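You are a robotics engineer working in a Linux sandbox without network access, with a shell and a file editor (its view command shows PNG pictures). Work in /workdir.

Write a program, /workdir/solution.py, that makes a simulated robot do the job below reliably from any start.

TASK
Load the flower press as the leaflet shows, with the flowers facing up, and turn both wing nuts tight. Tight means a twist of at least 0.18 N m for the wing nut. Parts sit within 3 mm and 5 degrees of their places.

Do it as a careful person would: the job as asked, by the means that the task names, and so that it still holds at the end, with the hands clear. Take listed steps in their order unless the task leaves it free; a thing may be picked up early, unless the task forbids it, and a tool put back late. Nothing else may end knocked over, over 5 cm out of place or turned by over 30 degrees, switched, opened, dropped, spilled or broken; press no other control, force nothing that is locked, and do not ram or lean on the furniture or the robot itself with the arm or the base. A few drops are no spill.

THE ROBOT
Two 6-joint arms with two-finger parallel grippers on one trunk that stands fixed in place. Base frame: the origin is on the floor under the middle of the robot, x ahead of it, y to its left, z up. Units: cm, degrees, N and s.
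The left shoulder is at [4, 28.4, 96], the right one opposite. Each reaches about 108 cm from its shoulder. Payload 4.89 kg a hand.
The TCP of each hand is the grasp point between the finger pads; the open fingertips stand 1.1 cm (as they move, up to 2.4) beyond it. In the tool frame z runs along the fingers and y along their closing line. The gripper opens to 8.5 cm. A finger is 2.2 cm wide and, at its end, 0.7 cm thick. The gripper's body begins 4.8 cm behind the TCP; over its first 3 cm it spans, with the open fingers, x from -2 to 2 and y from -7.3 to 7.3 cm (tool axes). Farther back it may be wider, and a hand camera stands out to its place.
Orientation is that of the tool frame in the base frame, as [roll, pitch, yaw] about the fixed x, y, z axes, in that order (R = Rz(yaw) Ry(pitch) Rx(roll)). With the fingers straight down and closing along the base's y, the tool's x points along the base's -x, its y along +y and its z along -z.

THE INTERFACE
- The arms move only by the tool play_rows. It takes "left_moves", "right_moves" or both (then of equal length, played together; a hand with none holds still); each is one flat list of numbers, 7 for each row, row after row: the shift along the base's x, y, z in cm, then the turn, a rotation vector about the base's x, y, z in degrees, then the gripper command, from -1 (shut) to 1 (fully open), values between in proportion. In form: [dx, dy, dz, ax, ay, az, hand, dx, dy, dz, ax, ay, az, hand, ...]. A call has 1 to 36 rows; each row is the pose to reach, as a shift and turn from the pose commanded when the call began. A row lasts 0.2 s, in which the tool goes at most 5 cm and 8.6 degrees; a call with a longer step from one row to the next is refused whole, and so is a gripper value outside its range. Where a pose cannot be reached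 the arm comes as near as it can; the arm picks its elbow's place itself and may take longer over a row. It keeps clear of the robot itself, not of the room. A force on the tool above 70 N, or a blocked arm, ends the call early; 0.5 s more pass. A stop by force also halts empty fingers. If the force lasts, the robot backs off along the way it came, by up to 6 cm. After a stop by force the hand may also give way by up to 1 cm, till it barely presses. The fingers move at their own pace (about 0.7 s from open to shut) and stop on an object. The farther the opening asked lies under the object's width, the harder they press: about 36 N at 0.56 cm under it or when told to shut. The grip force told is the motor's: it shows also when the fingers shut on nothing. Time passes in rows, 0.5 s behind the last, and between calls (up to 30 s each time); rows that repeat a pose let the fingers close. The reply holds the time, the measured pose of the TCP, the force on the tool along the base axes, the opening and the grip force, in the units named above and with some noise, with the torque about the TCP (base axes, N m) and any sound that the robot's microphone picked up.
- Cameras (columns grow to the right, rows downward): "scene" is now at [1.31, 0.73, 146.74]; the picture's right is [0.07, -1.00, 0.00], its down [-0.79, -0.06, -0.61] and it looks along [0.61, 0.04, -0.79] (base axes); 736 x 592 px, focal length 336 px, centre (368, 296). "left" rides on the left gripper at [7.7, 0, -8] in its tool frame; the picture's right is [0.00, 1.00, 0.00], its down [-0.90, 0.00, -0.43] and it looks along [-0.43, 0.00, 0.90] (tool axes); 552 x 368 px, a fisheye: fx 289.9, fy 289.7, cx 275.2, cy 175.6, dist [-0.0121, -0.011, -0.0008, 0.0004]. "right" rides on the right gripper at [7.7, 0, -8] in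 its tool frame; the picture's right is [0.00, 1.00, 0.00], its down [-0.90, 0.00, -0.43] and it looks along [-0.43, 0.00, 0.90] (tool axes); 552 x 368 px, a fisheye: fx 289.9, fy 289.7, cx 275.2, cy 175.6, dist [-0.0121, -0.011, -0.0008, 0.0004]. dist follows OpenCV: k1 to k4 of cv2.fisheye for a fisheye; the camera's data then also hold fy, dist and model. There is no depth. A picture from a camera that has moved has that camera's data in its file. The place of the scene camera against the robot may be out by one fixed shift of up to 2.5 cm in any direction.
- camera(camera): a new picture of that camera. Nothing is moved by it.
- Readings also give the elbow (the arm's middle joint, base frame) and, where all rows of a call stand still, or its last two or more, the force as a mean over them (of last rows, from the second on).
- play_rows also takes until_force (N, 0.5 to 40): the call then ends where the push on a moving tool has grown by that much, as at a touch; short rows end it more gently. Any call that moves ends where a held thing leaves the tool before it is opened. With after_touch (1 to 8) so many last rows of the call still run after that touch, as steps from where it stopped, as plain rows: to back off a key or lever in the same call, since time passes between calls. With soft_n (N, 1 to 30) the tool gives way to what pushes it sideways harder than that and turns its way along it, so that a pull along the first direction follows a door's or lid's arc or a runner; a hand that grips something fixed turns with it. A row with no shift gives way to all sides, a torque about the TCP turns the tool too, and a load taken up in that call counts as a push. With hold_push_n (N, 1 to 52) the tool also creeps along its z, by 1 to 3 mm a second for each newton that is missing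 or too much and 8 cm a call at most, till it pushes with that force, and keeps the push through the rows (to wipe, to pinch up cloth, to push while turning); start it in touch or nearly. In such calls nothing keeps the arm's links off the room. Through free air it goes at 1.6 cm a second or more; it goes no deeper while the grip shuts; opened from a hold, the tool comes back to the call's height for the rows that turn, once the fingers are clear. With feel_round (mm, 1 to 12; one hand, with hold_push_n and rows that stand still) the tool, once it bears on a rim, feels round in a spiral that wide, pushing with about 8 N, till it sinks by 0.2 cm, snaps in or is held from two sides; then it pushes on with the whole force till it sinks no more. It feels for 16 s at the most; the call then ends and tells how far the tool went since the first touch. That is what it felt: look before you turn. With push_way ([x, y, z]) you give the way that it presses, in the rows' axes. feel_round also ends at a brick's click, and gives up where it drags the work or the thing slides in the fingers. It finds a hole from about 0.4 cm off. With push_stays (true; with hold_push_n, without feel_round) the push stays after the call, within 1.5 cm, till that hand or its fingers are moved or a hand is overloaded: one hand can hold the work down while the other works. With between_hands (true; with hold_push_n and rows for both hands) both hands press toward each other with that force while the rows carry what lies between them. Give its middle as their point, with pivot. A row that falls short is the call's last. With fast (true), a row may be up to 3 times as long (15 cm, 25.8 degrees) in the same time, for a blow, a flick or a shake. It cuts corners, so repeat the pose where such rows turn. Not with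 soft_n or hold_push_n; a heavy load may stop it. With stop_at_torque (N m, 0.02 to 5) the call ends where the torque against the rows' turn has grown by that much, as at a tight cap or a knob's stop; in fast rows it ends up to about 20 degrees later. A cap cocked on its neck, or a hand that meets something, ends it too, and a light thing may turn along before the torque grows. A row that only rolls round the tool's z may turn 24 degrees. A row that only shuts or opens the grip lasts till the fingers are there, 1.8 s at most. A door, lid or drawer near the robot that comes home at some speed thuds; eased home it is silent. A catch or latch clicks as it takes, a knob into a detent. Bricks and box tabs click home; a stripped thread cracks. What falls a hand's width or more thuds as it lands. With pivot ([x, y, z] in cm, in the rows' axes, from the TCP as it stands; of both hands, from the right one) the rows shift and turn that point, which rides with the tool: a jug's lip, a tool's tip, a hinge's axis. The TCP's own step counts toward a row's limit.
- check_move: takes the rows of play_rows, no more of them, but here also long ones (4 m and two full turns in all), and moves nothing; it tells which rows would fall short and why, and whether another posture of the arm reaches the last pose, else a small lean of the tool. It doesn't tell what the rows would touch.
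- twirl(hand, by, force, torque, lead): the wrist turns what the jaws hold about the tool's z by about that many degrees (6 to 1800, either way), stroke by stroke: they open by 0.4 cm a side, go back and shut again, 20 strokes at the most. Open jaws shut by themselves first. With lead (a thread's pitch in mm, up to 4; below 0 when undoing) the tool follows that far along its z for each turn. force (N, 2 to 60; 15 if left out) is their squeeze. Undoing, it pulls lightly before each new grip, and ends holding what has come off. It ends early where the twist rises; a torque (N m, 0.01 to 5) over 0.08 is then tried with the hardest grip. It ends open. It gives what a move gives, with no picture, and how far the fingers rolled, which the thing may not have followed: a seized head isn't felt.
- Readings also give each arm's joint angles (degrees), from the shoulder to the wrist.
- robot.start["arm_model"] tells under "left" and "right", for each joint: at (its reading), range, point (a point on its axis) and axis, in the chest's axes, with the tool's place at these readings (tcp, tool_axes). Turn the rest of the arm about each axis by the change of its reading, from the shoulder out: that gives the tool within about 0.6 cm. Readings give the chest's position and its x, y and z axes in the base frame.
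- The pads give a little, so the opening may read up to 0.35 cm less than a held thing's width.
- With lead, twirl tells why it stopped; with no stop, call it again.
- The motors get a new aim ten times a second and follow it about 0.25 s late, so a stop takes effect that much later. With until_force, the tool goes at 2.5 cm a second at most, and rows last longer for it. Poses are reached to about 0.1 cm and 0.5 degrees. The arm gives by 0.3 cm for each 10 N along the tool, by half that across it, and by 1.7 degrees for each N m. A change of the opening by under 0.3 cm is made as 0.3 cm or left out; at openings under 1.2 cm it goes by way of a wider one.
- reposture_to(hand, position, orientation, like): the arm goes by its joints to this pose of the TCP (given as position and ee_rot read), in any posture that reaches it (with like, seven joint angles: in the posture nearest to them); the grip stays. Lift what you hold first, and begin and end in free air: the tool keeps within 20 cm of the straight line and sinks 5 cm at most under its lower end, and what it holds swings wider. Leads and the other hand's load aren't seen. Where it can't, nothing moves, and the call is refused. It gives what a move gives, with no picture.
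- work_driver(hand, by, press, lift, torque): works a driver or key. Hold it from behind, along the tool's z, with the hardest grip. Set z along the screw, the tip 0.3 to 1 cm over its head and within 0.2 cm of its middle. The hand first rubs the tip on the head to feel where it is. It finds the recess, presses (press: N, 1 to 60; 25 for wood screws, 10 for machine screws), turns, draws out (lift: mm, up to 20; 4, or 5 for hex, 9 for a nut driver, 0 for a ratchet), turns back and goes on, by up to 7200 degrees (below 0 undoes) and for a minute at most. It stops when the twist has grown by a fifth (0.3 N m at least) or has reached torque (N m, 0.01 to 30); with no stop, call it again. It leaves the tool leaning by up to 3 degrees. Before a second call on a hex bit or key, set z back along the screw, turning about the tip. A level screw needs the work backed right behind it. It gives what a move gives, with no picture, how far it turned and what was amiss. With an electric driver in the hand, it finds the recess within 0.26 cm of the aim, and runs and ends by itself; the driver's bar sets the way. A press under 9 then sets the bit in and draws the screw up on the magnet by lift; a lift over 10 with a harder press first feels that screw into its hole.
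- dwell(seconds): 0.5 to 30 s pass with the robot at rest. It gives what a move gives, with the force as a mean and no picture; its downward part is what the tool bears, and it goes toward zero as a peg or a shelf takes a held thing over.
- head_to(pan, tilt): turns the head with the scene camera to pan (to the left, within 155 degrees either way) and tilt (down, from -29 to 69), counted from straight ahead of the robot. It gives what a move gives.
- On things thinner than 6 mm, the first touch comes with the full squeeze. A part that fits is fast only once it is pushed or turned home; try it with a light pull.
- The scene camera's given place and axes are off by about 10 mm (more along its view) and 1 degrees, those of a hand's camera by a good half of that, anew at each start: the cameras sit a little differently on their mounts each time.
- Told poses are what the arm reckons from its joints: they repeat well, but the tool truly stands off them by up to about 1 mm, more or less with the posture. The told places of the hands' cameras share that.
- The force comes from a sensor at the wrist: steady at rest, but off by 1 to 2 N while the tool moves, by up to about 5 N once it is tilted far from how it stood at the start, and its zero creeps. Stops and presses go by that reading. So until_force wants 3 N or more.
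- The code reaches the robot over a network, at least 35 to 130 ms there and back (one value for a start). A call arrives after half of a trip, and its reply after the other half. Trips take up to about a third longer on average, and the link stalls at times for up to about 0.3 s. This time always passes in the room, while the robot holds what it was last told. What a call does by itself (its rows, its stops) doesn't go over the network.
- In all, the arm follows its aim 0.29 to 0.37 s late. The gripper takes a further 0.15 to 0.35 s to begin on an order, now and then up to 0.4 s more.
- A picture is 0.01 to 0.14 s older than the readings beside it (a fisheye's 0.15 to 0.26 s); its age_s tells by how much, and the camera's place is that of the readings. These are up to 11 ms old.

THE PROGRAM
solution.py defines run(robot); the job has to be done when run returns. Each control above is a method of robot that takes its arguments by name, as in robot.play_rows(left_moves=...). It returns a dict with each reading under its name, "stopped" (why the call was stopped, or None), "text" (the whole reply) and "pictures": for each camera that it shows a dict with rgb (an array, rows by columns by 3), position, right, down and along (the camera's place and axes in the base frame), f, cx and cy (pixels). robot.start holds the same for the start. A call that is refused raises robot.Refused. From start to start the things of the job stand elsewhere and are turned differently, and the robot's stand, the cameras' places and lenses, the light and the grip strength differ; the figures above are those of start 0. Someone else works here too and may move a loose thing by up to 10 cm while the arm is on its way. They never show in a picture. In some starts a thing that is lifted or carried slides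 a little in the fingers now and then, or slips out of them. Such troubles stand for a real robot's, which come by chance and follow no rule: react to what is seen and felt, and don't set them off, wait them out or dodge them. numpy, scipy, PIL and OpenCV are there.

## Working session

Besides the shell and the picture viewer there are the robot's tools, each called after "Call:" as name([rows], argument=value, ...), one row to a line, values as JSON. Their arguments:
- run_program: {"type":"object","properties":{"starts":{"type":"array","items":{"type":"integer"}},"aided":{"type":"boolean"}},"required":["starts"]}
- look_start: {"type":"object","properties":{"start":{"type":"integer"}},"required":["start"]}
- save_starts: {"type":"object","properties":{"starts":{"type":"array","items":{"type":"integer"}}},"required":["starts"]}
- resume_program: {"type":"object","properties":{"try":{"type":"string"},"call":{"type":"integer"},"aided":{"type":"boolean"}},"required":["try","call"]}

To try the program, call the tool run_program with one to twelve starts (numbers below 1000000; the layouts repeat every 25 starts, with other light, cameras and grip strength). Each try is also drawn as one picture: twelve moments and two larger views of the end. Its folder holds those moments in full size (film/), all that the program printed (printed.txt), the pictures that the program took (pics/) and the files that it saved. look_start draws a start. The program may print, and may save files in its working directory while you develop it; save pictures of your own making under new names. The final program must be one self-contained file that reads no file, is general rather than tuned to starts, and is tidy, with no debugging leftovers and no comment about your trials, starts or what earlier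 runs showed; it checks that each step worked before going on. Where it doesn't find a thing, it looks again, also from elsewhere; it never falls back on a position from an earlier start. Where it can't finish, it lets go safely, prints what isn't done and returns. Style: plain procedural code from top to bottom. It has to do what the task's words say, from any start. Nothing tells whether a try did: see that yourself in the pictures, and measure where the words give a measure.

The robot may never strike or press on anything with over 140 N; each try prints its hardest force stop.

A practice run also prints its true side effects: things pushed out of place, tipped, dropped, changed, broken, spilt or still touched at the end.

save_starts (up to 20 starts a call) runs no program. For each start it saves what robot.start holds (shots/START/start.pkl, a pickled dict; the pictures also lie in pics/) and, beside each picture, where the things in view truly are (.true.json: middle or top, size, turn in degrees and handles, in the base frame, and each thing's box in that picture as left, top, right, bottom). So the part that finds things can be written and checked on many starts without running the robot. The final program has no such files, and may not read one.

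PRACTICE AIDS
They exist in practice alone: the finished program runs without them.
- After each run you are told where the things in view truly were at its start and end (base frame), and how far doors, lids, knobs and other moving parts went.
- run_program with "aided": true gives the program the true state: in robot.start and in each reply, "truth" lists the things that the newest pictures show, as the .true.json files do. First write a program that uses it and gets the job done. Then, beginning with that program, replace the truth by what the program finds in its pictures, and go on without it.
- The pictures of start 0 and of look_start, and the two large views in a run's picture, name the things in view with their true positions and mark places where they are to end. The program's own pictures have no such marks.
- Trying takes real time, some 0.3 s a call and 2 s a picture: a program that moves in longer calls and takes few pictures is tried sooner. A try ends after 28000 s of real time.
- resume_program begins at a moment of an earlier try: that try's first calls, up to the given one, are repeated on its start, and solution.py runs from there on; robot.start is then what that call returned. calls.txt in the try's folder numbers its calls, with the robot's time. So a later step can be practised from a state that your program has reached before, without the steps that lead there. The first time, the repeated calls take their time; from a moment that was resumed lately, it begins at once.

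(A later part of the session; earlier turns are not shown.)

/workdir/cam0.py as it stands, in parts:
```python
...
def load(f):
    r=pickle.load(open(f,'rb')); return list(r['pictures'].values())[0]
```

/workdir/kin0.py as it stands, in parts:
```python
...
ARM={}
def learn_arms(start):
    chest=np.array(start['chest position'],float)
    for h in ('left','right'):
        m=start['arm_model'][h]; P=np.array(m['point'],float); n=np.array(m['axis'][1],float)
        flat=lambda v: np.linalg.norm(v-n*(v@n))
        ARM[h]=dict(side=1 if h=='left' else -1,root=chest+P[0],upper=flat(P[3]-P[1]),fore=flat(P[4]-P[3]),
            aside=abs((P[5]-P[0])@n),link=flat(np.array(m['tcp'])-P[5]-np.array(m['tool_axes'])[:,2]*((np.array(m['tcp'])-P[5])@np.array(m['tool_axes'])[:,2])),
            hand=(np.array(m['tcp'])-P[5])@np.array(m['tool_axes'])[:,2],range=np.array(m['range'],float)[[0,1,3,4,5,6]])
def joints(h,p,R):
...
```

```bash
cd /workdir; cat cam0.py; cat kin0.py; cat cal1.py; cat geo1.py; cat tab.py; cat mont.py; cat crop.py
```

```text
import numpy as np, cv2, pickle, json, glob
from scipy.spatial.transform import Rotation as Rot
from scipy.optimize import least_squares
from scipy import ndimage as ndi
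def view(pic,cal=np.zeros(6)):
    R=np.array([pic['right'],pic['down'],pic['along']],float).T
    u,_,vt=np.linalg.svd(R); R=u@vt
    v=dict(pic); v['R0']=R; v['p0']=np.array(pic['position'],float)
    v['img']=pic['rgb'].astype(np.float32)
    return recal(v,cal)
def recal(v,cal):
    v=dict(v); v['p']=v['p0']+v['R0']@cal[:3]; v['R']=v['R0']@Rot.from_rotvec(cal[3:6],degrees=True).as_matrix(); return v
def project(v,P):
    c=(np.asarray(P,float)-v['p'])@v['R']
    r=np.hypot(c[...,0],c[...,1])+1e-12
    if 'dist' in v:
        t=np.arctan2(r,c[...,2]); k=v['dist']; t2=t*t
        s=t*(1+t2*(k[0]+t2*(k[1]+t2*(k[2]+t2*k[3]))))/r
    else: s=1/np.maximum(c[...,2],1e-6)
    return np.stack([v['cx']+v['f']*s*c[...,0],v['cy']+v.get('fy',v['f'])*s*c[...,1]],-1)
def rays(v,uv):
    uv=np.asarray(uv,float)
    x=(uv[...,0]-v['cx'])/v['f']; y=(uv[...,1]-v['cy'])/v.get('fy',v['f']); r=np.hypot(x,y)+1e-12
    if 'dist' in v:
        k=v['dist']; t=r.copy()
        for _ in range(8):
            t2=t*t; t=r/(1+t2*(k[0]+t2*(k[1]+t2*(k[2]+t2*k[3]))))
    else: t=np.arctan(r)
    return np.stack([np.sin(t)*x/r,np.sin(t)*y/r,np.cos(t)],-1)@v['R'].T
def onplane(v,uv,z):
    d=rays(v,uv); return v['p']+d*((z-v['p'][2])/d[...,2:3])
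def sample(v,P,key='img'):
    uv=project(v,P).astype(np.float32); sh=uv.shape[:-1]
    uv=uv.reshape(-1,sh[-1],2)
    o=cv2.remap(v[key],uv[...,0],uv[...,1],cv2.INTER_LINEAR,borderValue=(np.nan,)*3)
    return o.reshape(*sh,-1)
def ortho(v,c,z,w,h,res,yaw=0):
    a=np.radians(yaw); ex=np.array([np.cos(a),np.sin(a),0]); ey=np.array([-np.sin(a),np.cos(a),0])
    xs=np.arange(-w/2,w/2+1e-6,res); ys=np.arange(h/2,-h/2-1e-6,-res)
    P=np.array([c[0],c[1],z])+xs[None,:,None]*ex+ys[:,None,None]*ey
    return sample(v,P),P
def load(f):
    r=pickle.load(open(f,'rb')); return list(r['pictures'].values())[0]
UP=np.array([0,0,1.0])
ARM={}
def learn_arms(start):
    chest=np.array(start['chest position'],float)
    for h in ('left','right'):
        m=start['arm_model'][h]; P=np.array(m['point'],float); n=np.array(m['axis'][1],float)
        flat=lambda v: np.linalg.norm(v-n*(v@n))
        ARM[h]=dict(side=1 if h=='left' else -1,root=chest+P[0],upper=flat(P[3]-P[1]),fore=flat(P[4]-P[3]),
            aside=abs((P[5]-P[0])@n),link=flat(np.array(m['tcp'])-P[5]-np.array(m['tool_axes'])[:,2]*((np.array(m['tcp'])-P[5])@np.array(m['tool_axes'])[:,2])),
            hand=(np.array(m['tcp'])-P[5])@np.array(m['tool_axes'])[:,2],range=np.array(m['range'],float)[[0,1,3,4,5,6]])
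def joints(h,p,R):
    a=ARM[h]; s=a['side']; M=R.as_matrix(); z=M[:,2]
    W=p-a['hand']*z; d=W-a['root']; rho=np.hypot(d[0],d[1])
    if rho<a['aside']+1: return None
    phi=np.arctan2(d[1],d[0])+s*np.arcsin(a['aside']/rho)
    r=np.array([np.cos(phi),np.sin(phi),0]); n=np.array([-r[1],r[0],0])
    m=z-(z@n)*n; m/=np.linalg.norm(m)+1e-9; e=np.cross(m,n)
    w=d-a['link']*e; x,y=w@r,w[2]; L=np.hypot(x,y)
    c=(L*L-a['upper']**2-a['fore']**2)/(2*a['upper']*a['fore'])
    if abs(c)>1: return None
    q3=np.arccos(c); q2=np.arctan2(x,y)-np.arctan2(a['fore']*np.sin(q3),a['upper']+a['fore']*c)
    q4=q2+q3+np.arctan2(e[2],e@r)
    q6=np.arctan2(np.cross(-e,M[:,0])@(-s*z),-e@M[:,0])
    return np.degrees([-s*phi,q2,q3,q4,np.arccos(-s*n@z),q6])
from cam0 import *
import sys
d='runs/005_start18/'
V=[view(load(f)) for f in sorted(glob.glob(d+'c??.pkl'))]
cs=[(39.9,-11.5,76.4),(48.3,-11.5,76.4),(31.5,-11.5,76.4),(56.7,-11.5,76.5),(48.3,-64.5,76.4),(56.7,-64.5,76.5)]
H=np.array([[x,y+s*8,z] for x,y,z in cs for s in(-1,1)])
def hole(v,c,search):
    o,P=ortho(v,c,c[2],2*search+1.4,2*search+1.4,0.03)
    g=o.mean(-1)
    if np.isnan(g).any(): return
    yy,xx=np.mgrid[-22:23,-22:23]*0.03; rr=np.hypot(xx,yy)
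    ki=(rr<0.3)*1.;ko=((rr>0.45)&(rr<0.65))*1.
    a=cv2.filter2D(g,-1,ki/ki.sum());b=cv2.filter2D(g,-1,ko/ko.sum());s=np.sqrt(np.maximum(cv2.filter2D(g*g,-1,ko/ko.sum())-b*b,0))
    sc=((b-a-2*s)/(b+10))[22:-22,22:-22]; i,j=np.unravel_index(sc.argmax(),sc.shape)
    if sc.max()<0.25: return
    c=P[i+22,j+22].copy()
    an=np.arange(32)*np.pi/16; U=np.stack([np.cos(an),np.sin(an),0*an],-1); rs=np.arange(0.1,0.65,0.01)
    for it in range(3):
        g=sample(v,c+U[:,None]*rs[None,:,None]).mean(-1)
        top=np.median(g[:,-6:]); lo=g[:,8:].min(1)
        th=(top+lo)/2
        k=np.array([np.max(np.nonzero(gi<t)[0],initial=0) for gi,t in zip(g,th)]).clip(0,len(rs)-2)
        ii=np.arange(32); r=rs[k]+0.01*(th-g[ii,k])/(g[ii,k+1]-g[ii,k]+1e-6)
        A=np.c_[U[:,:2],np.ones(32)]; x=np.linalg.lstsq(A,r,rcond=None)[0]; c[:2]+=x[:2]
    return c,x[2],np.std(r-A@x)
cal=np.zeros(6)
for it,search in enumerate((1.5,0.4)):
    obs=[]
    for i,v in enumerate(V):
        v=recal(v,cal)
        for j,h in enumerate(H):
            if np.linalg.norm(h-v['p'])>34: continue
            r=hole(v,h,search)
            if r and r[2]<0.03: obs.append((i,j,project(v,r[0]),r[1],np.linalg.norm(h-v['p'])))
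    def res(x):
        W=[recal(v,x[:6]) for v in V]; P=x[6:].reshape(-1,3)
        return np.concatenate([project(W[i],P[j])-uv for i,j,uv,_,_ in obs]+[(P-H).ravel()*0.05])
    s=least_squares(res,np.r_[cal,H.ravel()],loss='soft_l1',f_scale=0.5); cal=s.x[:6]; H=s.x[6:].reshape(-1,3)
    e=s.fun[:2*len(obs)].reshape(-1,2)
    print(len(obs),'cal',cal.round(3),'rms',np.sqrt((e**2).mean()),np.median(abs(e)),'radius',np.median([o[3] for o in obs]))
    print('sd',(np.sqrt(np.diag(np.linalg.inv(s.jac.T@s.jac)))[:6]*0.3).round(3))
for j,h in enumerate(H): print(h.round(3),sum(o[1]==j for o in obs))
for i in range(len(V)):
    m=[k for k,o in enumerate(obs) if o[0]==i]
    if m: print(i,len(m),e[m].mean(0).round(2),e[m].std(0).round(2))
np.save('cal18.npy',cal)
from cam0 import *
cal=np.load('cal18.npy'); d='runs/005_start18/'
def vplane(v,c,ex,w,h,res):
    ex=np.array(ex,float); xs=np.arange(-w/2,w/2+1e-6,res); zs=np.arange(h/2,-h/2-1e-6,-res)
    P=np.array(c)+xs[None,:,None]*ex+zs[:,None,None]*np.array([0,0,1.]); return sample(v,P)
def grid(o,res,step=0.5):
    o=np.nan_to_num(o).clip(0,255).astype(np.uint8)[:,:,::-1].copy(); h,w=o.shape[:2]
    for k in range(-40,41):
        for l in range(-40,41):
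            x=int(round((w-1)/2+k*step/res)); y=int(round((h-1)/2+l*step/res))
            if 0<=x<w and 0<=y<h: cv2.circle(o,(x,y),2 if (k or l) else 4,(0,255,0) if k%2==0 and l%2==0 else (255,255,0),-1)
    return o
if __name__=='__main__':
    v=view(load(d+'bolt2.pkl'),cal); print(v['p'])
    a=grid(vplane(v,[49,-30,79],[0,-1,0],3,6,0.01),0.01)
    b=grid(vplane(v,[45,-30,77],[0,-1,0],6,6,0.01),0.01)
    v=view(load(d+'bolt1.pkl'),cal); print(v['p'])
    c=grid(ortho(v,[49,-30],81.3,2,2,1/300,-90)[0],1/300,0.1)
    v=view(load(d+'c04.pkl'),cal); print(v['p'])
    e=grid(ortho(v,[35.8,-39.1],75.7,5,5,1/120,-90)[0],1/120)
    cv2.imwrite('m.png',np.hstack([a,b,c,e]))
import json,glob,pickle,numpy as np,sys
for s in range(30):
    th={}
    for c in ['scene','left','right']:
        for t in json.load(open(f'shots/{s}/pics/000_{c}.true.json'))['things']:
            th[(t['name'],tuple(t['centre']))]=t
    st=pickle.load(open(f'shots/{s}/start.pkl','rb'))
    b=[t for t in th.values() if t['name']=='flower pressing board']
    if not b:
        print(s,'no board',[(t['name'],t['centre'],t['yaw']) for t in th.values()]); continue
    b=b[0]
    a=np.radians(b['yaw']);R=np.array([[np.cos(a),np.sin(a)],[-np.sin(a),np.cos(a)]])
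    o=f"{s} B{b['centre'][:2]} {b['yaw']} f{st['pictures']['scene']['f']:.0f} "
    for t in sorted(th.values(),key=lambda t:t['name']):
        if any(k in t['name'] for k in ['press b','press p','flower b','nut','leaf']):
            p=R@(np.array(t['centre'][:2])-b['centre'][:2])
            o+=f"{t['name'].replace('flower ','').replace('press ','')[:4]}({p[0]:.0f},{p[1]:.0f}"+(f",{round((t['yaw']-b['yaw']+180)%360-180)}" if 'blot' not in t['name'] else '')+(f",t{t['tilt']}" if t['tilt'] else '')+") "
    print(o)
import sys,cv2,numpy as np
# mont.py out cols scale rot files...
out,cols,sc,rot=sys.argv[1],int(sys.argv[2]),float(sys.argv[3]),int(sys.argv[4])
ims=[]
for f in sys.argv[5:]:
    im=cv2.imread(f)
    if rot: im=im[::-1,::-1].copy()
    im=cv2.resize(im,None,fx=sc,fy=sc,interpolation=cv2.INTER_CUBIC if sc>1 else cv2.INTER_AREA)
    cv2.putText(im,f.split('/')[-1][:-4],(4,14),0,0.5,(0,255,0),1)
    ims.append(im)
H=max(i.shape[0] for i in ims);W=max(i.shape[1] for i in ims)
ims=[cv2.copyMakeBorder(i,0,H-i.shape[0],0,W-i.shape[1],0) for i in ims]
while len(ims)%cols: ims.append(np.zeros_like(ims[0]))
cv2.imwrite(out,np.vstack([np.hstack(ims[i:i+cols]) for i in range(0,len(ims),cols)]))
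import sys,cv2,numpy as np
# crop.py out cols scale x0 y0 x1 y1 files  (pictures turned by 180 degrees)
out,cols,sc=sys.argv[1],int(sys.argv[2]),float(sys.argv[3]); x0,y0,x1,y1=map(int,sys.argv[4:8])
ims=[]
for f in sys.argv[8:]:
    im=cv2.imread(f)[::-1,::-1][y0:y1,x0:x1].copy()
    im=cv2.resize(im,None,fx=sc,fy=sc,interpolation=cv2.INTER_CUBIC)
    cv2.putText(im,f.split('/')[-1][:-4],(4,14),0,0.5,(0,255,0),1); ims.append(im)
while len(ims)%cols: ims.append(np.zeros_like(ims[0]))
cv2.imwrite(out,np.vstack([np.hstack(ims[i:i+cols]) for i in range(0,len(ims),cols)]))
```

View /workdir/start0/pics/000_scene.png

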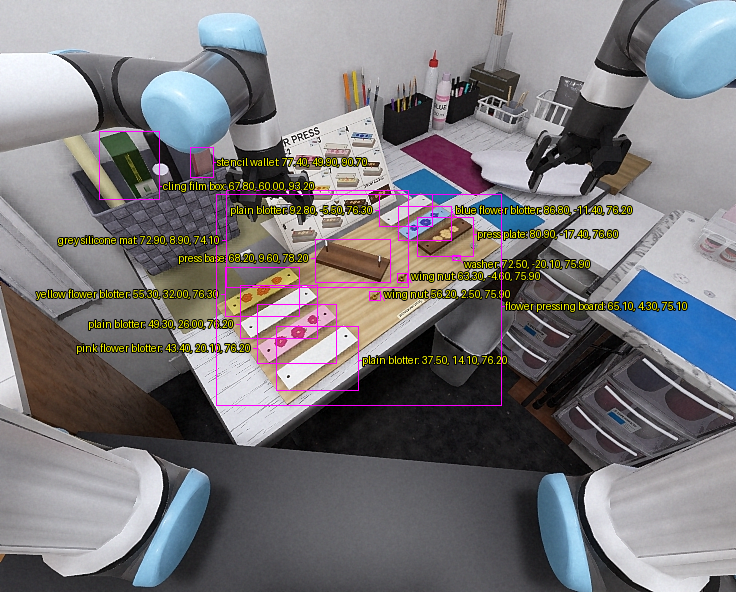

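```bash
cd /workdir; python tab.py; ls runs/008_start18 runs/011_start18; cat lib1.py | grep -n "def at" ; sed -n '/^def at/,/^def run/p' solution.py
```

```text
0 B[65.1, 4.3] -45.0 f336 blue(26,4) pink(-27,-4) base(-2,6,-62) plat(27,-4,0) wing(-5,-8,0) wing(5,-8,0) yell(-27,13) 
1 B[68.6, 7.8] -45.0 f279 blue(27,4) pink(-27,-4) base(-7,6,-76) plat(26,-4,0) wing(7,1,32,t90) wing(3,0,-112,t90) yell(-27,13) 
2 B[68.6, 0.7] -45.0 f281 blue(27,4) leaf(8,29,0) pink(-27,-4) base(7,8,-114) plat(26,-4,0) wing(-8,-1,14,t90) wing(2,-7,-15,t90) yell(-27,13) 
3 B[68.6, -6.4] -45.0 f372 blue(27,4) leaf(8,29,0) pink(-27,-4) base(-6,7,-68) plat(26,-4,0) wing(5,4,120,t90) wing(9,-3,136,t90) yell(-27,13) 
4 B[65.1, 11.3] -45.0 f371 blue(26,4) leaf(8,29,0) pink(-27,-4) base(0,5,0) plat(26,-4,0) wing(10,-6,-135,t90) wing(-1,-2,-3,t90) yell(-27,13) 
5 B[65.1, 18.4] -45.0 f279 blue(26,4) pink(-27,-4) base(-5,8,-10) plat(27,-4,0) wing(-8,-8,64,t90) wing(1,-3,-126,t90) yell(-27,13) 
6 B[68.6, 7.8] -45.0 f346 blue(27,4) leaf(8,29,0) pink(-26,-4) base(2,10,-164) plat(27,-4,0) wing(-1,-7,119,t90) wing(-5,-4,-23,t90) yell(-27,13) 
7 B[65.0, 11.3] -45.0 f332 blue(27,4) leaf(8,29,0) pink(-27,-4) base(3,8,-11) plat(27,-4,0) wing(8,-3,40,t90) wing(-1,-7,15,t90) yell(-26,13) 
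8 B[68.6, 0.7] -45.0 f312 blue(27,4) pink(-27,-4) base(0,5,0) plat(26,-4,0) wing(3,-6,72,t90) wing(-4,-3,-61,t90) yell(-27,13) 
9 B[54.0, -33.0] -90.0 f322 blue(26,4) pink(-26,-4) base(-6,6,58) plat(26,-4,0) wing(-7,-8,-18,t90) wing(8,-6,63,t90) yell(-26,13) 
10 B[72.1, -2.8] -45.0 f305 blue(27,4) pink(-26,-4) base(0,5,0) plat(27,-4,0) wing(-6,-2,-177,t90) wing(3,-3,166,t90) yell(-26,13) 
11 B[68.6, 21.9] -45.0 f373 blue(27,4) leaf(8,29,0) pink(-27,-4) base(0,5,0) plat(26,-4,0) wing(2,-7,28,t90) wing(2,-2,90,t90) yell(-27,13) 
12 B[65.1, 4.2] -45.0 f380 blue(26,4) leaf(8,29,0) pink(-27,-4) base(-3,9,25) plat(26,-4,0) wing(9,-3,-44,t90) wing(-5,-2,36,t90) yell(-27,13) 
13 B[68.6, 0.7] -45.0 f296 blue(27,4) leaf(8,29,0) pink(-27,-4) base(5,5,146) plat(26,-4,0) wing(6,-6,-14,t90) wing(0,-9,-27,t90) yell(-27,13) 
14 B[54.0, -33.0] -90.0 f328 blue(26,4) leaf(8,30,0) pink(-26,-4) base(0,12,-1) plat(26,-4,0) wing(9,2,-81,t90) wing(-5,2,-28,t90) yell(-26,13) 
15 B[65.1, 4.2] -45.0 f355 blue(26,4) leaf(8,29,0) pink(-27,-4) base(-7,7,102) plat(26,-4,0) wing(4,-3,104,t90) wing(8,-8,-54,t90) yell(-27,13) 
16 B[49.0, -38.0] -90.0 f284 blue(26,4) leaf(8,30,0) pink(-26,-4) base(-5,6,76) plat(26,-4,0) wing(5,2,-73,t90) wing(7,-5,-38,t90) yell(-26,13) 
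17 B[44.0, -38.0] -90.0 f340 blue(26,4) leaf(8,30,0) pink(-26,-4) base(-4,6,126) plat(26,-4,0) wing(-5,-8,0) wing(8,-2,129,t90) yell(-26,13) 
18 no board [('press base', [49.0, -38.0, 78.2], -90.0), ('pink flower blotter', [39.9, -11.5, 76.2], -90.0), ('plain blotter', [48.3, -11.5, 76.2], -90.0), ('blue flower blotter', [48.3, -64.5, 76.2], -90.0), ('plain blotter', [31.5, -11.5, 76.2], -90.0), ('yellow flower blotter', [56.7, -11.5, 76.3], -90.0), ('plain blotter', [56.7, -64.5, 76.3], -90.0), ('press plate', [39.9, -64.5, 76.6], -90.0), ('washer', [32.0, -60.5, 75.9], -90.0), ('washer', [32.0, -68.5, 75.9], -90.0), ('wing nut', [35.8, -39.1, 75.7], -2.0), ('wing nut', [40.5, -33.6, 75.8], 28.0), ('flower press leaflet', [73.5, -46.0, 87.4], -90.0), ('cling film box', [85.4, -0.5, 93.2], -180.0), ('stencil wallet', [85.0, -14.5, 90.7], -180.0), ('baking paper roll', [86.5, -5.5, 88.8], -180.0)]
19 B[44.0, -33.0] -90.0 f287 blue(26,4) pink(-26,-4) base(6,8,-128) plat(26,-4,0) wing(-2,-8,-87,t90) wing(-7,-2,45,t90) yell(-26,13) 
20 no board [('press base', [68.6, 7.8, 78.2], -45.0), ('pink flower blotter', [43.4, 20.1, 76.2], -45.0), ('plain blotter', [49.3, 26.0, 76.2], -45.0), ('blue flower blotter', [86.8, -11.4, 76.2], -45.0), ('plain blotter', [37.5, 14.2, 76.2], -45.0), ('yellow flower blotter', [55.3, 32.0, 76.3], -45.0), ('plain blotter', [92.8, -5.5, 76.3], -45.0), ('press plate', [80.9, -17.4, 76.6], -45.0), ('washer', [72.5, -20.1, 75.9], -45.0), ('washer', [78.1, -25.8, 75.9], -45.0), ('wing nut', [56.2, 2.5, 75.9], -45.0), ('wing nut', [61.9, 0.1, 75.7], 136.0), ('stencil wallet', [77.4, 49.9, 90.7], -135.0), ('grey silicone mat', [72.9, 8.9, 74.1], -135.0), ('baking paper roll', [72.1, 57.3, 88.8], -135.0), ('cling film box', [67.8, 60.0, 93.2], -135.0)]
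21 B[68.6, 0.7] -45.0 f373 blue(27,4) pink(-27,-4) base(-11,5,-92) plat(26,-4,0) wing(6,-4,44,t90) wing(-1,-1,-73,t90) yell(-27,13) 
22 B[72.1, -2.8] -45.0 f310 blue(27,4) pink(-26,-4) base(4,10,169) plat(27,-4,0) wing(7,-3,-53,t90) wing(-6,1,176,t90) yell(-26,13) 
23 B[54.0, -33.0] -90.0 f348 blue(26,4) pink(-26,-4) base(0,5,0) plat(26,-4,0) wing(3,-5,-20,t90) wing(-2,-1,19,t90) yell(-26,13) 
24 B[68.6, 7.8] -45.0 f292 blue(27,4) leaf(8,29,0) pink(-26,-4) base(-5,4,-6) plat(27,-4,0) wing(-6,-5,-47,t90) wing(1,-8,48,t90) yell(-27,13) 
25 B[65.1, 4.3] -45.0 f381 blue(26,4) leaf(8,29,0) pink(-27,-4) base(-2,6,-62) plat(27,-4,0) wing(-5,-8,0) wing(5,-8,0) yell(-27,13) 
26 B[68.6, 7.8] -45.0 f281 blue(27,4) pink(-26,-4) base(-7,6,-76) plat(27,-4,0) wing(7,1,32,t90) wing(3,0,-112,t90) yell(-27,13) 
27 B[68.6, 0.7] -45.0 f348 blue(27,4) pink(-27,-4) base(7,8,-114) plat(26,-4,0) wing(-8,-1,14,t90) wing(2,-7,-15,t90) yell(-27,13) 
28 B[68.6, -6.4] -45.0 f358 blue(26,4) pink(-27,-4) base(-6,7,-68) plat(26,-4,0) wing(5,4,120,t90) wing(9,-3,136,t90) yell(-27,13) 
29 B[65.1, 11.3] -45.0 f299 blue(26,4) leaf(8,29,0) pink(-27,-4) base(0,5,0) plat(26,-4,0) wing(10,-6,-135,t90) wing(-1,-2,-3,t90) yell(-27,13) 
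runs/008_start18:
calls.txt
end.pkl
end.png
film
film.png
pics
printed.txt
solution.py
stack.pkl
stack.png
wover0.pkl
wover0.png
wover1.pkl
wover1.png
wput0.pkl
wput0.png
wput1.pkl
wput1.png

runs/011_start18:
calls.txt
film
film.png
n00.pkl
n00.png
n01.pkl
n01.png
n02.pkl
n02.png
n03.pkl
n03.png
n10.pkl
n10.png
n11.pkl
n11.png
n12.pkl
n12.png
n13.pkl
n13.png
pics
printed.txt
solution.py
def at(h,pt,R,local,**kw):
    return move(h,np.array(pt)-R.apply(local),R,**kw)
def run(robot):
```

```bash
cd /workdir; cat runs/011_start18/printed.txt | cut -c1-260 | head -40; python - <<'E'
import pickle
s=pickle.load(open('shots/0/start.pkl','rb'))
print(s.keys()); print(s['arm_model'])
E
```

```text
low [37.14, -39.85, 87.03] [-163.4, -6.4, -77.6] F [1.3, -0.3, 1.1] T [0.11, 0.25, 0.02] w 2.04 0.1 ['stops so far: 1, the hardest at 70 N']
grip [37.14, -39.85, 87.03] [-163.4, -6.4, -77.6] F [1.1, 0.1, 1.2] T [0.04, 0.23, 0.0] w 0.68 0.1 ['stops so far: 1, the hardest at 70 N']
   T wing nut [35.6, -39.1, 75.7] -2.0 90 [74.4, 77.0]
   T wing nut [40.3, -33.7, 75.7] 28.0 90 [74.4, 77.0]
lift [37.13, -39.85, 95.03] [-163.4, -6.4, -77.7] F [0.3, 0.2, 0.3] T [0.0, 0.08, -0.01] w 0.68 0.1 ['stops so far: 1, the hardest at 70 N']
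   T wing nut [35.6, -39.1, 75.7] -2.0 90 [74.4, 77.0]
   T wing nut [40.3, -33.7, 75.7] 28.0 90 [74.4, 77.0]
low [42.2, -33.96, 87.07] [-163.3, -6.3, -47.7] F [0.3, -0.6, 1.1] T [0.08, 0.11, 0.05] w 2.01 0.1 ['stops so far: 1, the hardest at 70 N']
grip [42.19, -33.95, 86.95] [-163.3, -6.3, -47.7] F [0.4, 0.3, 1.3] T [-0.03, 0.12, 0.01] w 0.77 0.0 ['stops so far: 1, the hardest at 70 N']
   T wing nut [35.6, -39.1, 75.7] -2.0 90 [74.4, 77.0]
   T wing nut [40.3, -33.7, 75.7] 28.0 90 [74.4, 77.0]
lift [42.14, -33.94, 95.0] [-163.3, -6.3, -47.7] F [0.6, 0.5, 0.3] T [-0.05, 0.11, -0.02] w 0.77 0.0 ['stops so far: 1, the hardest at 70 N']
   T wing nut [35.6, -39.1, 75.7] -2.0 90 [74.4, 77.0]
   T wing nut [40.3, -33.7, 75.7] 28.0 90 [74.4, 77.0]
dict_keys(['stopped', 'text', 'clock', 'left_position', 'left_ee_rot', 'left_force', 'left_ft_torque', 'left_gripper_width', 'left_gripper_force', 'left_joint angles', 'left_elbow', 'right_position', 'right_ee_rot', 'right_force', 'right_ft_torque', 'right_gripper_width', 'right_gripper_force', 'right_joint angles', 'right_elbow', 'chest position', 'chest axes', 'head pan, tilt', 'pictures', 'arm_model'])
{'left': {'at': [8.53, 0.57, 0.0, 104.62, 105.16, 89.96, 8.55], 'range': [[-170.0, 170.0], [-95.0, 112.0], [0.0, 0.0], [2.0, 164.0], [-66.0, 273.0], [-170.0, 170.0], [-175.0, 175.0]], 'point': [[6.0, 42.0, 0.0], [3.95, 28.35, 0.0], [3.95, 28.35, 0.0], [6.31, 41.24, 42.5], [43.73, 35.63, 32.23], [41.84, 23.07, 32.23], [51.73, 21.58, 22.22]], 'axis': [[0.0, 0.0, -1.0], [0.1483, 0.9889, 0.0], [0.0, 0.0, 0.0], [0.1483, 0.9889, 0.0], [-0.1483, -0.9889, 0.0], [0.9889, -0.1483, -0.0006], [0.0007, 0.0006, 1.0]], 'slides': [False, False, False, False, False, False, False], 'tcp': [51.72, 21.58, 8.02], 'tool_axes': [[-1.0, -0.0004, 0.0007],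 [-0.0004, 1.0, -0.0006], [-0.0007, -0.0006, -1.0]]}, 'right': {'at': [-1.96, 3.27, 0.0, 93.14, 96.41, 89.98, -1.97], 'range': [[-170.0, 170.0], [-95.0, 112.0], [0.0, 0.0], [2.0, 164.0], [-66.0, 273.0], [-170.0, 170.0], [-175.0, 175.0]], 'point': [[6.0, -42.0, 0.0], [6.47, -28.21, 0.0], [6.47, -28.21, 0.0], [8.44, -41.38, 42.43], [47.38, -42.71, 38.06], [47.81, -30.02, 38.06], [57.8, -30.36, 28.06]], 'axis': [[0.0, 0.0, 1.0], [0.0342, 0.9994, 0.0], [0.0, 0.0, 0.0], [0.0342, 0.9994, 0.0], [-0.0342, -0.9994, 0.0], [-0.9994, 0.0342, 0.0], [0.0, 0.0004, -1.0]], 'slides': [False, False, False, False, False, False, False], 'tcp': [57.8, -30.35, 13.85], 'tool_axes': [[-1.0, -0.0002, 0.0], [-0.0002, 1.0, 0.0004], [0.0, 0.0004, -1.0]]}}
```

```bash
cd /workdir; python mont.py m.png 3 0.9 1 runs/011_start18/n00.png runs/011_start18/n01.png runs/011_start18/n10.png runs/011_start18/n11.png runs/008_start18/wover0.png runs/008_start18/stack.png
```

```text
(no output)
```

View /workdir/m.png

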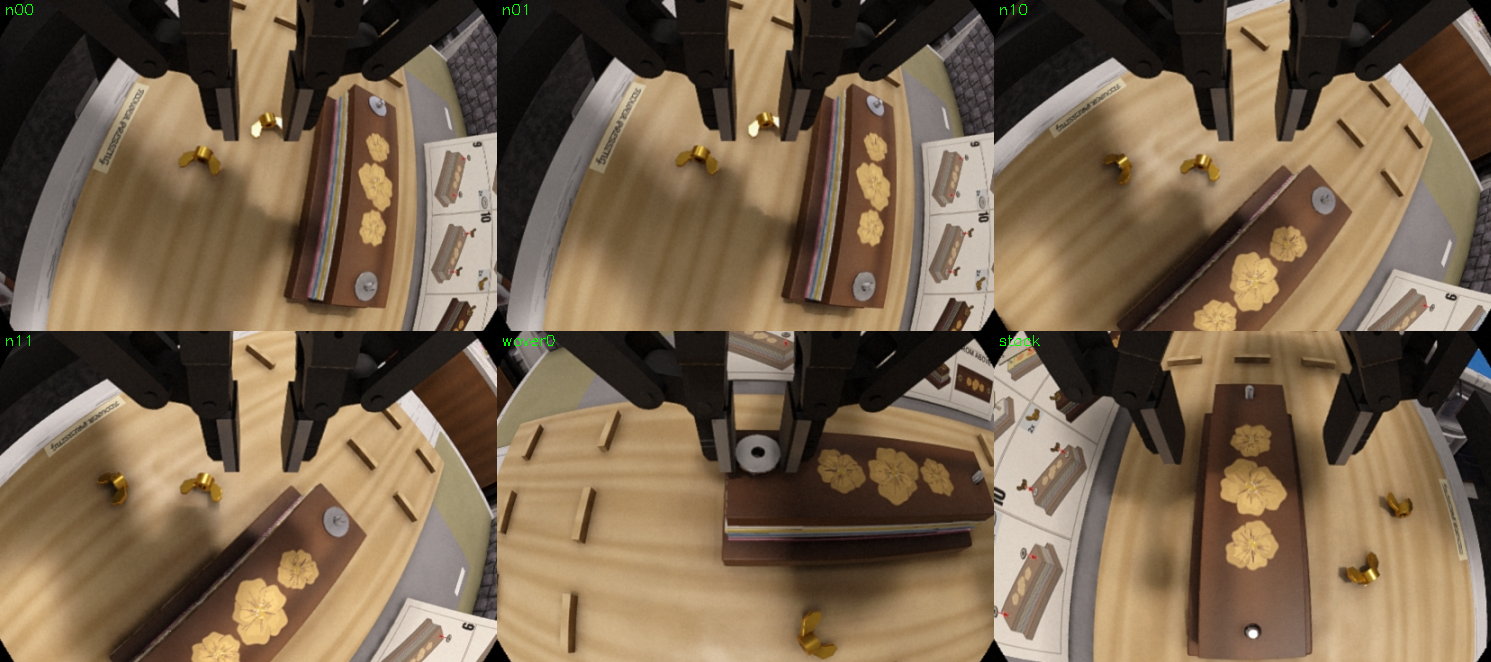

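```bash
cd /workdir; cat > lib2.py <<'E'
import numpy as np, cv2, pickle, json
from types import SimpleNamespace
from scipy.spatial.transform import Rotation as Rot
UP=np.array([0,0,1.0]); FLIP=Rot.from_euler('xyz',[180,0,180],degrees=True)
S=SimpleNamespace()
E
python - <<'E' >> /workdir/lib2.py
import pickle,numpy as np,sys
sys.path.insert(0,'/workdir')
exec(open('/workdir/kin0.py').read())
learn_arms(pickle.load(open('/workdir/shots/0/start.pkl','rb')))
print('from numpy import array\nARM='+repr({h:{k:(v.round(3) if hasattr(v,'shape') and v.shape else round(float(v),3)) for k,v in a.items()} for h,a in ARM.items()}))
src=open('/workdir/kin0.py').read(); print(src[src.index('def joints'):])
E
cat >> lib2.py <<'E'
def spare(h,p,R):
    q=joints(h,p,R)
    if q is None: return -99
    r=ARM[h]['range']; return min((q-r[:,0]).min(),(r[:,1]-q).min())
def init(robot):
    S.robot=robot; S.last=robot.start
    if 'right_position' not in S.last: S.last=robot.dwell(seconds=0.5)
    S.w={h:S.last[h+'_gripper_width']-(0.3 if S.last[h+'_gripper_force']>5 else 0) for h in ARM}
    S.cmd={h:pose(h) for h in ARM}
def turn(axis,deg): return Rot.from_rotvec(np.array(axis,float)/np.linalg.norm(axis)*deg,degrees=True)
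def down(yaw,tilt=0): return turn(UP,yaw)*turn([0,1,0],-tilt)*FLIP
def pose(h): return np.array(S.last[h+'_position'],float),Rot.from_euler('xyz',S.last[h+'_ee_rot'],degrees=True)
def tip(w): return 1.1+0.935*(np.sqrt(5.715**2-(w/2-0.49)**2)-4.30)
def split(R):
    z=R.apply(UP); a=np.cross(-UP,z); s=np.linalg.norm(a)
    sw=a/(s+1e-12)*np.degrees(np.arctan2(s,-z[2]))
    return sw,(Rot.from_rotvec(-sw,degrees=True)*R*FLIP.inv()).as_rotvec(degrees=True)[2]
def line(h,a,b,step=4.0,astep=8.0):
    (p0,R0),(p1,R1)=a,b; s0,y0=split(R0); s1,y1=split(R1); dy=(y1-y0+180)%360-180
    for d in (dy,dy-np.copysign(360,dy)):
        n=max(1,int(np.ceil(max(np.linalg.norm(p1-p0)/step,(abs(d)+np.linalg.norm(s1-s0))/astep))))
        P=[(p0+f*(p1-p0),Rot.from_rotvec(s0+f*(s1-s0),degrees=True)*turn(UP,y0+f*d)*FLIP) for f in np.arange(n+1)/n]
        if min(spare(h,*x) for x in P[1:])>1 and np.abs(np.diff([joints(h,*x) for x in P],axis=0)).max()<60: return P[1:]
def play(h,P,w=None,extra=1,**kw):
    if w is not None: S.w[h]=w
    g=float(np.clip(S.w[h]/4.25-1,-1,1)); P=list(P)+[P[-1]]*extra
    while P:
        p0,R0=S.cmd[h]; n=0
        while n<min(36,len(P)) and (P[n][1]*R0.inv()).magnitude()<2.9: n+=1
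        Q,P=P[:n],P[n:]
        rows=[float(x) for p,R in Q for x in (*(p-p0),*(R*R0.inv()).as_rotvec(degrees=True),g)]
        r=S.last=S.robot.play_rows(**{h+'_moves':rows},**kw); S.cmd[h]=Q[-1]
        if r['stopped'] or 'hold_push_n' in kw: S.cmd[h]=pose(h)
        if r['stopped']: print('STOP',r['stopped'][:90]); break
    return r
def move(h,p=None,R=None,w=None,step=4.0,astep=8.0,**kw):
    p=S.cmd[h][0] if p is None else np.array(p,float); R=S.cmd[h][1] if R is None else R
    P=line(h,S.cmd[h],(p,R),step,astep)
    if P is None: raise Exception(f'no way {h} {p} {R.as_euler("xyz",degrees=True)} {joints(h,p,R)}')
    return play(h,P,w,**kw)
def at(h,pt,R,local,**kw): return move(h,np.array(pt)-R.apply(local),R,**kw)
def show(h,tag=''):
    r=S.last; print(tag,r[h+'_position'],r[h+'_ee_rot'],'F',r[h+'_force'],'T',r[h+'_ft_torque'],'w',r[h+'_gripper_width'],r[h+'_gripper_force'],[l[:250] for l in r['text'].split('\n') if not l.startswith(('left','right','chest','head','clock','stopped in','stops so'))])
def snap(h,name,*names):
    r=S.robot.camera(camera=h); r['read']={k:v for k,v in S.last.items() if k not in('pictures','truth')}
    pickle.dump(r,open(name+'.pkl','wb'))
    cv2.imwrite(name+'.png',r['pictures'][h]['rgb'][:,:,::-1])
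    for t in r.get('truth',[]):
        if any(n in t['name'] for n in names): print('   T',t['name'],t['centre'],t['yaw'],t['tilt'])
    return r
E
cat > exp.py <<'E'
def run(robot):
    init(robot); h='left'
    move('right',[40,-55,108],down(0))
    for k,(n,yaw,spot,al) in enumerate([([35.58,-39.1],-2,[35,-43],0),([40.3,-33.7],28,[38,-35],25)]):
        a=np.radians(yaw); ro=np.radians(19)
        u=np.array([np.cos(a)*np.cos(ro),np.sin(a)*np.cos(ro),np.sin(ro)]); hh=np.array([np.sin(a),-np.cos(a),0]); nn=np.cross(u,hh); sg=np.sign(nn[2]); nn*=sg
        o=np.array([*n,75.05+0.72])-0.94*hh
        t=0.447*u+0.894*hh; c=0.894*u-0.447*hh
        R=Rot.from_matrix(np.array([t,np.cross(-nn,t),-nn]).T)
        if spare(h,o,R)<8: R=R*turn(UP,180); print('flip')
        tp=o+t*(1.25+1.1)+c*0.615-nn*0.4
        L=[0,0,tip(1.0)]
        if al:
            piv=o+t*1.25+c*0.615; T=turn(np.cross(nn,t),al); R=T*R; tp=piv+T.apply(t*0.9-nn*0.35)
        print(joints(h,tp,R))
        at(h,[*tp[:2],95],R,L,w=2.0)
        at(h,tp-R.apply(UP)*2,R,L); snap(h,f'n{k}0')
        at(h,tp,R,L,step=0.3,until_force=3); show(h,'low'); snap(h,f'n{k}1')
        move(h,w=0.6,extra=3); show(h,'grip'); snap(h,f'n{k}2','nut')
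        p0=S.cmd[h][0]; oin=R.inv().apply(o-p0); N=R.inv().apply([u,hh,nn])
        move(h,p0+[0,0,10],R); show(h,'lift'); snap(h,f'n{k}3','nut')
        if S.last[h+'_gripper_force']<5: continue
        b=np.radians(115); d=np.array([np.cos(b),np.sin(b),0]); z=np.array([0,0,1.]); ta=np.radians(22)
        n2=d*np.cos(ta)+z*np.sin(ta); h2=z*np.cos(ta)-d*np.sin(ta); u2=np.cross(h2,n2)*sg
        R2=Rot.from_matrix(np.array([u2,h2,n2]).T@N)
        rim=oin-0.72*N[2]
        at(h,[*spot,87],R2,rim)
        at(h,[*spot,80],R2,rim); print(S.last[h+'_joint angles']); snap(h,f'n{k}4','nut')
        at(h,[*spot,76],R2,rim,step=1,until_force=4)
        at(h,[*spot,75.15],R2,rim,step=0.15,until_force=3); show(h,'set'); snap(h,f'n{k}5','nut'); snap('scene',f's{k}')
        move(h,w=2.0,extra=3); snap(h,f'n{k}6','nut')
        move(h,S.cmd[h][0]-R2.apply(UP)*2.5+[0,0,0.7],step=1); snap(h,f'n{k}7','nut')
        move(h,S.cmd[h][0]+[0,0,10])
        move(h,[*spot,86],down(-90)); snap(h,f'n{k}8','nut')
E
cat lib2.py exp.py > solution.py; sed -n 1,16p lib2.py
```

```text
import numpy as np, cv2, pickle, json
from types import SimpleNamespace
from scipy.spatial.transform import Rotation as Rot
UP=np.array([0,0,1.0]); FLIP=Rot.from_euler('xyz',[180,0,180],degrees=True)
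S=SimpleNamespace()
from numpy import array
ARM={'left': {'side': 1.0, 'root': array([ 6.01, 42.02, 95.99]), 'upper': 42.502, 'fore': 39.207, 'aside': 13.405, 'link': 9.973, 'hand': 24.218, 'range': array([[-170.,  170.],
       [ -95.,  112.],
       [   2.,  164.],
       [ -66.,  273.],
       [-170.,  170.],
       [-175.,  175.]])}, 'right': {'side': -1.0, 'root': array([  6.01, -41.98,  95.99]), 'upper': 42.499, 'fore': 39.207, 'aside': 13.403, 'link': 9.996, 'hand': 24.21, 'range': array([[-170.,  170.],
       [ -95.,  112.],
       [   2.,  164.],
       [ -66.,  273.],
       [-170.,  170.],
```

Call:
resume_program(try="008_start18", call=104, aided=true)

```text
start 18: the program crashed; ended at 206 s after 10 calls; force stops 0; side effects: none; picture: runs/012_start18/film.png
truly, at the start (base frame, cm): press base middle [49.0, -38.0, 78.2], turned -90.0 degrees; pink flower blotter middle [39.9, -11.5, 76.2], turned -90.0 degrees; plain blotter middle [48.3, -11.5, 76.2], turned -90.0 degrees; blue flower blotter middle [48.3, -64.5, 76.2], turned -90.0 degrees; plain blotter middle [31.5, -11.5, 76.2], turned -90.0 degrees; yellow flower blotter middle [56.7, -11.5, 76.3], turned -90.0 degrees; plain blotter middle [56.7, -64.5, 76.3], turned -90.0 degrees; press plate middle [39.9, -64.5, 76.6], turned -90.0 degrees; washer middle [32.0, -60.5, 75.9], turned -90.0 degrees; washer middle [32.0, -68.5, 75.9], turned -90.0 degrees; wing nut middle [35.8, -39.1, 75.7], turned -2.0 degrees; wing nut middle [40.5, -33.6, 75.8], turned 28.0 degrees; flower press leaflet middle [73.5, -46.0, 87.4], turned -90.0 degrees; cling film box middle [85.4, -0.5, 93.2], turned -180.0 degrees; stencil wallet middle [85.0, -14.5, 90.7], turned -180.0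 degrees; baking paper roll middle [86.5, -5.5, 88.8], turned -180.0 degrees
truly, at the end (base frame, cm): press base middle [49.0, -38.0, 78.2], turned -90.0 degrees; pink flower blotter middle [48.9, -38.0, 77.0], turned -90.0 degrees; plain blotter middle [49.0, -38.0, 77.4], turned -90.0 degrees; blue flower blotter middle [48.9, -38.0, 77.8], turned -90.0 degrees; plain blotter middle [49.0, -37.9, 78.2], turned -90.0 degrees; yellow flower blotter middle [48.9, -38.0, 78.6], turned -90.0 degrees; plain blotter middle [48.9, -38.0, 79.0], turned -90.0 degrees; press plate middle [49.0, -38.1, 79.8], turned -90.0 degrees; washer middle [48.9, -30.0, 80.5], turned -92.0 degrees; washer middle [48.9, -46.0, 80.5], turned -90.0 degrees; wing nut middle [35.6, -39.1, 75.7], turned -2.0 degrees; wing nut middle [40.3, -33.7, 75.7], turned 28.0 degrees; flower pressing board middle [44.0, -38.0, 75.1], turned -90.0 degrees; grey silicone mat middle [52.8, -40.2, 74.1], turned 180.0 degrees; flower press leaflet middle [73.5, -46.0, 87.4], turned -90.0 degrees
flip
[ 65.02834945  65.19696937  49.76671026 123.83984446 106.86732249
  -1.72522646]
low [36.02, -39.99, 87.73] [163.1, 8.5, 113.3] F [0.1, -0.2, 0.3] T [0.03, 0.03, 0.0] w 2.04 0.0 []
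grip [36.02, -39.99, 87.72] [163.1, 8.5, 113.3] F [0.1, 0.2, 0.2] T [-0.02, 0.03, -0.01] w 0.68 0.0 []
   T wing nut [35.6, -39.1, 75.7] -2.0 90
   T wing nut [40.3, -33.7, 75.7] 28.0 90
lift [36.02, -39.97, 97.73] [163.1, 8.5, 113.3] F [0.2, 0.4, -0.5] T [-0.05, 0.0, -0.04] w 0.68 0.2 []
   T wing nut [35.6, -39.1, 75.7] -2.0 90
   T wing nut [40.3, -33.7, 75.7] 28.0 90
None
Traceback (most recent call last):
  File "solution.py", line 98, in run
    at(h,[*tp[:2],95],R,L,w=2.0)
    ~~^^^^^^^^^^^^^^^^^^^^^^^^^^
  File "solution.py", line 73, in at
    def at(h,pt,R,local,**kw): return move(h,np.array(pt)-R.apply(local),R,**kw)
                                      ~~~~^^^^^^^^^^^^^^^^^^^^^^^^^^^^^^^^^^^^^^
  File "solution.py", line 71, in move
    if P is None: raise Exception(f'no way {h} {p} {R.as_euler("xyz",degrees=True)} {joints(h,p,R)}')
                  ^^^^^^^^^^^^^^^^^^^^^^^^^^^^^^^^^^^^^^^^^^^^^^^^^^^^^^^^^^^^^^^^^^^^^^^^^^^^^^^^^^^
Exception: no way left [ 42.09066159 -34.35094297  97.22545235] [-162.40888504   15.52366467  -29.27951745] None
```

```bash
cd /workdir; tail -22 runs/012_start18/calls.txt | cut -c1-330; python - <<'E'
import pickle
for n in ['n00','n01','n03']:
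    r=pickle.load(open(f'runs/012_start18/{n}.pkl','rb')); print(r['read']['text'])
E
```

```text
93 176.8 s play_rows
94 178.1 s play_rows
95 180.7 s play_rows
96 181.9 s play_rows
97 182.1 s camera
98 185.4 s play_rows
99 186.7 s play_rows
100 188.4 s play_rows
101 188.5 s camera
102 190.1 s play_rows
103 190.3 s camera
104 191.4 s play_rows
105 194.0 s play_rows
106 198.8 s play_rows
107 200.1 s play_rows
108 200.2 s camera
109 201.4 s play_rows
110 201.6 s camera
111 203.6 s play_rows
112 203.7 s camera
113 205.3 s play_rows
114 205.4 s camera
clock: 200.1
left_position: [36.02, -39.99, 87.72]
left_ee_rot: [163.0, 8.5, 113.3]
left_force: [0.0, 0.1, 0.1]
left_ft_torque: [-0.01, 0.02, -0.01]
left_gripper_width: 2.04
left_gripper_force: 0.0
left_joint angles: [65.7, 57.3, 0.0, 47.4, 113.4, 106.8, -1.0]
left_elbow: [20.1, 9.08, 118.98]
left hand out of reach, approached as far as the arm can: row 3 (row 3: the arm would meet the other arm; short by 0.7 cm and 0.0 degrees)
right_position: [39.91, -55.02, 108.01]
right_ee_rot: [-179.9, 0.0, -179.9]
right_force: [1.1, 0.2, 0.3]
right_ft_torque: [-0.02, 0.16, -0.01]
right_gripper_width: 8.52
right_gripper_force: 0.0
right_joint angles: [-42.6, -21.1, 0.0, 116.1, 95.1, 90.1, -42.7]
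right_elbow: [-4.82, -31.11, 135.71]
left joints allow a turn about the tool's z of: [170.0, -170.0]
chest position: [-0.01, 0.0, 96.02]
chest axes: [[1.0, 0.0, 0.0], [0.0, 1.0, 0.0], [0.0, 0.0, 1.0]]
head pan, tilt: [-31.5, 54.8]
stops so far: 1, the hardest at 70 N
clock: 201.4
left_position: [36.02, -39.99, 87.73]
left_ee_rot: [163.1, 8.5, 113.3]
left_force: [0.1, -0.2, 0.3]
left_ft_torque: [0.03, 0.03, 0.0]
left_gripper_width: 2.04
left_gripper_force: 0.0
left_joint angles: [65.7, 57.2, 0.0, 47.4, 113.4, 106.8, -1.0]
left_elbow: [20.1, 9.08, 118.98]
left hand out of reach, approached as far as the arm can: row 2 (row 2: the arm would meet the other arm; short by 0.5 cm and 0.0 degrees)
right_position: [39.92, -55.03, 108.01]
right_ee_rot: [-179.9, 0.0, -179.9]
right_force: [1.3, 0.4, 0.0]
right_ft_torque: [-0.04, 0.18, -0.02]
right_gripper_width: 8.52
right_gripper_force: 0.1
right_joint angles: [-42.6, -21.1, 0.0, 116.1, 95.1, 90.1, -42.7]
right_elbow: [-4.82, -31.11, 135.71]
left joints allow a turn about the tool's z of: [0.0, -170.0]
chest position: [-0.01, 0.0, 96.02]
chest axes: [[1.0, 0.0, 0.0], [0.0, 1.0, 0.0], [0.0, 0.0, 1.0]]
head pan, tilt: [-31.5, 54.8]
stops so far: 1, the hardest at 70 N
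clock: 205.3
left_position: [36.02, -39.97, 97.73]
left_ee_rot: [163.1, 8.5, 113.3]
left_force: [0.2, 0.4, -0.5]
left_ft_torque: [-0.05, 0.0, -0.04]
left_gripper_width: 0.68
left_gripper_force: 0.2
left_joint angles: [65.7, 54.2, 0.0, 38.3, 101.3, 106.8, -1.0]
left_elbow: [19.6, 10.31, 120.82]
right_position: [39.92, -55.02, 108.01]
right_ee_rot: [-179.9, 0.0, -179.9]
right_force: [0.8, 0.2, 0.0]
right_ft_torque: [-0.01, 0.12, -0.01]
right_gripper_width: 8.52
right_gripper_force: 0.1
right_joint angles: [-42.6, -21.1, 0.0, 116.1, 95.1, 90.1, -42.7]
right_elbow: [-4.82, -31.11, 135.71]
left joints allow a turn about the tool's z of: [170.0, -170.0]
chest position: [-0.01, 0.0, 96.02]
chest axes: [[1.0, 0.0, 0.0], [0.0, 1.0, 0.0], [0.0, 0.0, 1.0]]
head pan, tilt: [-31.5, 54.8]
stops so far: 1, the hardest at 70 N
```

```bash
cd /workdir; python - <<'E'
s=open('lib2.py').read()
s=s.replace("""        if r['stopped'] or 'hold_push_n' in kw: S.cmd[h]=pose(h)
        if r['stopped']: print('STOP',r['stopped'][:90]); break""","""        short=[l for l in r['text'].split('\\n') if 'out of reach' in l]
        if r['stopped'] or short or 'hold_push_n' in kw: S.cmd[h]=pose(h)
        if short: raise Exception(short[0])
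        if r['stopped']: print('STOP',r['stopped'][:90]); break""")
open('lib2.py','w').write(s)
E
cat > exp2.py <<'E'
def run(robot):
    init(robot)
    for i,(pan,tilt) in enumerate([(100,25),(30,15),(-40,15),(-110,25)]):
        robot.head_to(pan=pan,tilt=tilt); snap('scene',f'room{i}')
E
cat lib2.py exp2.py > solution.py
```

```text
(no output)
```

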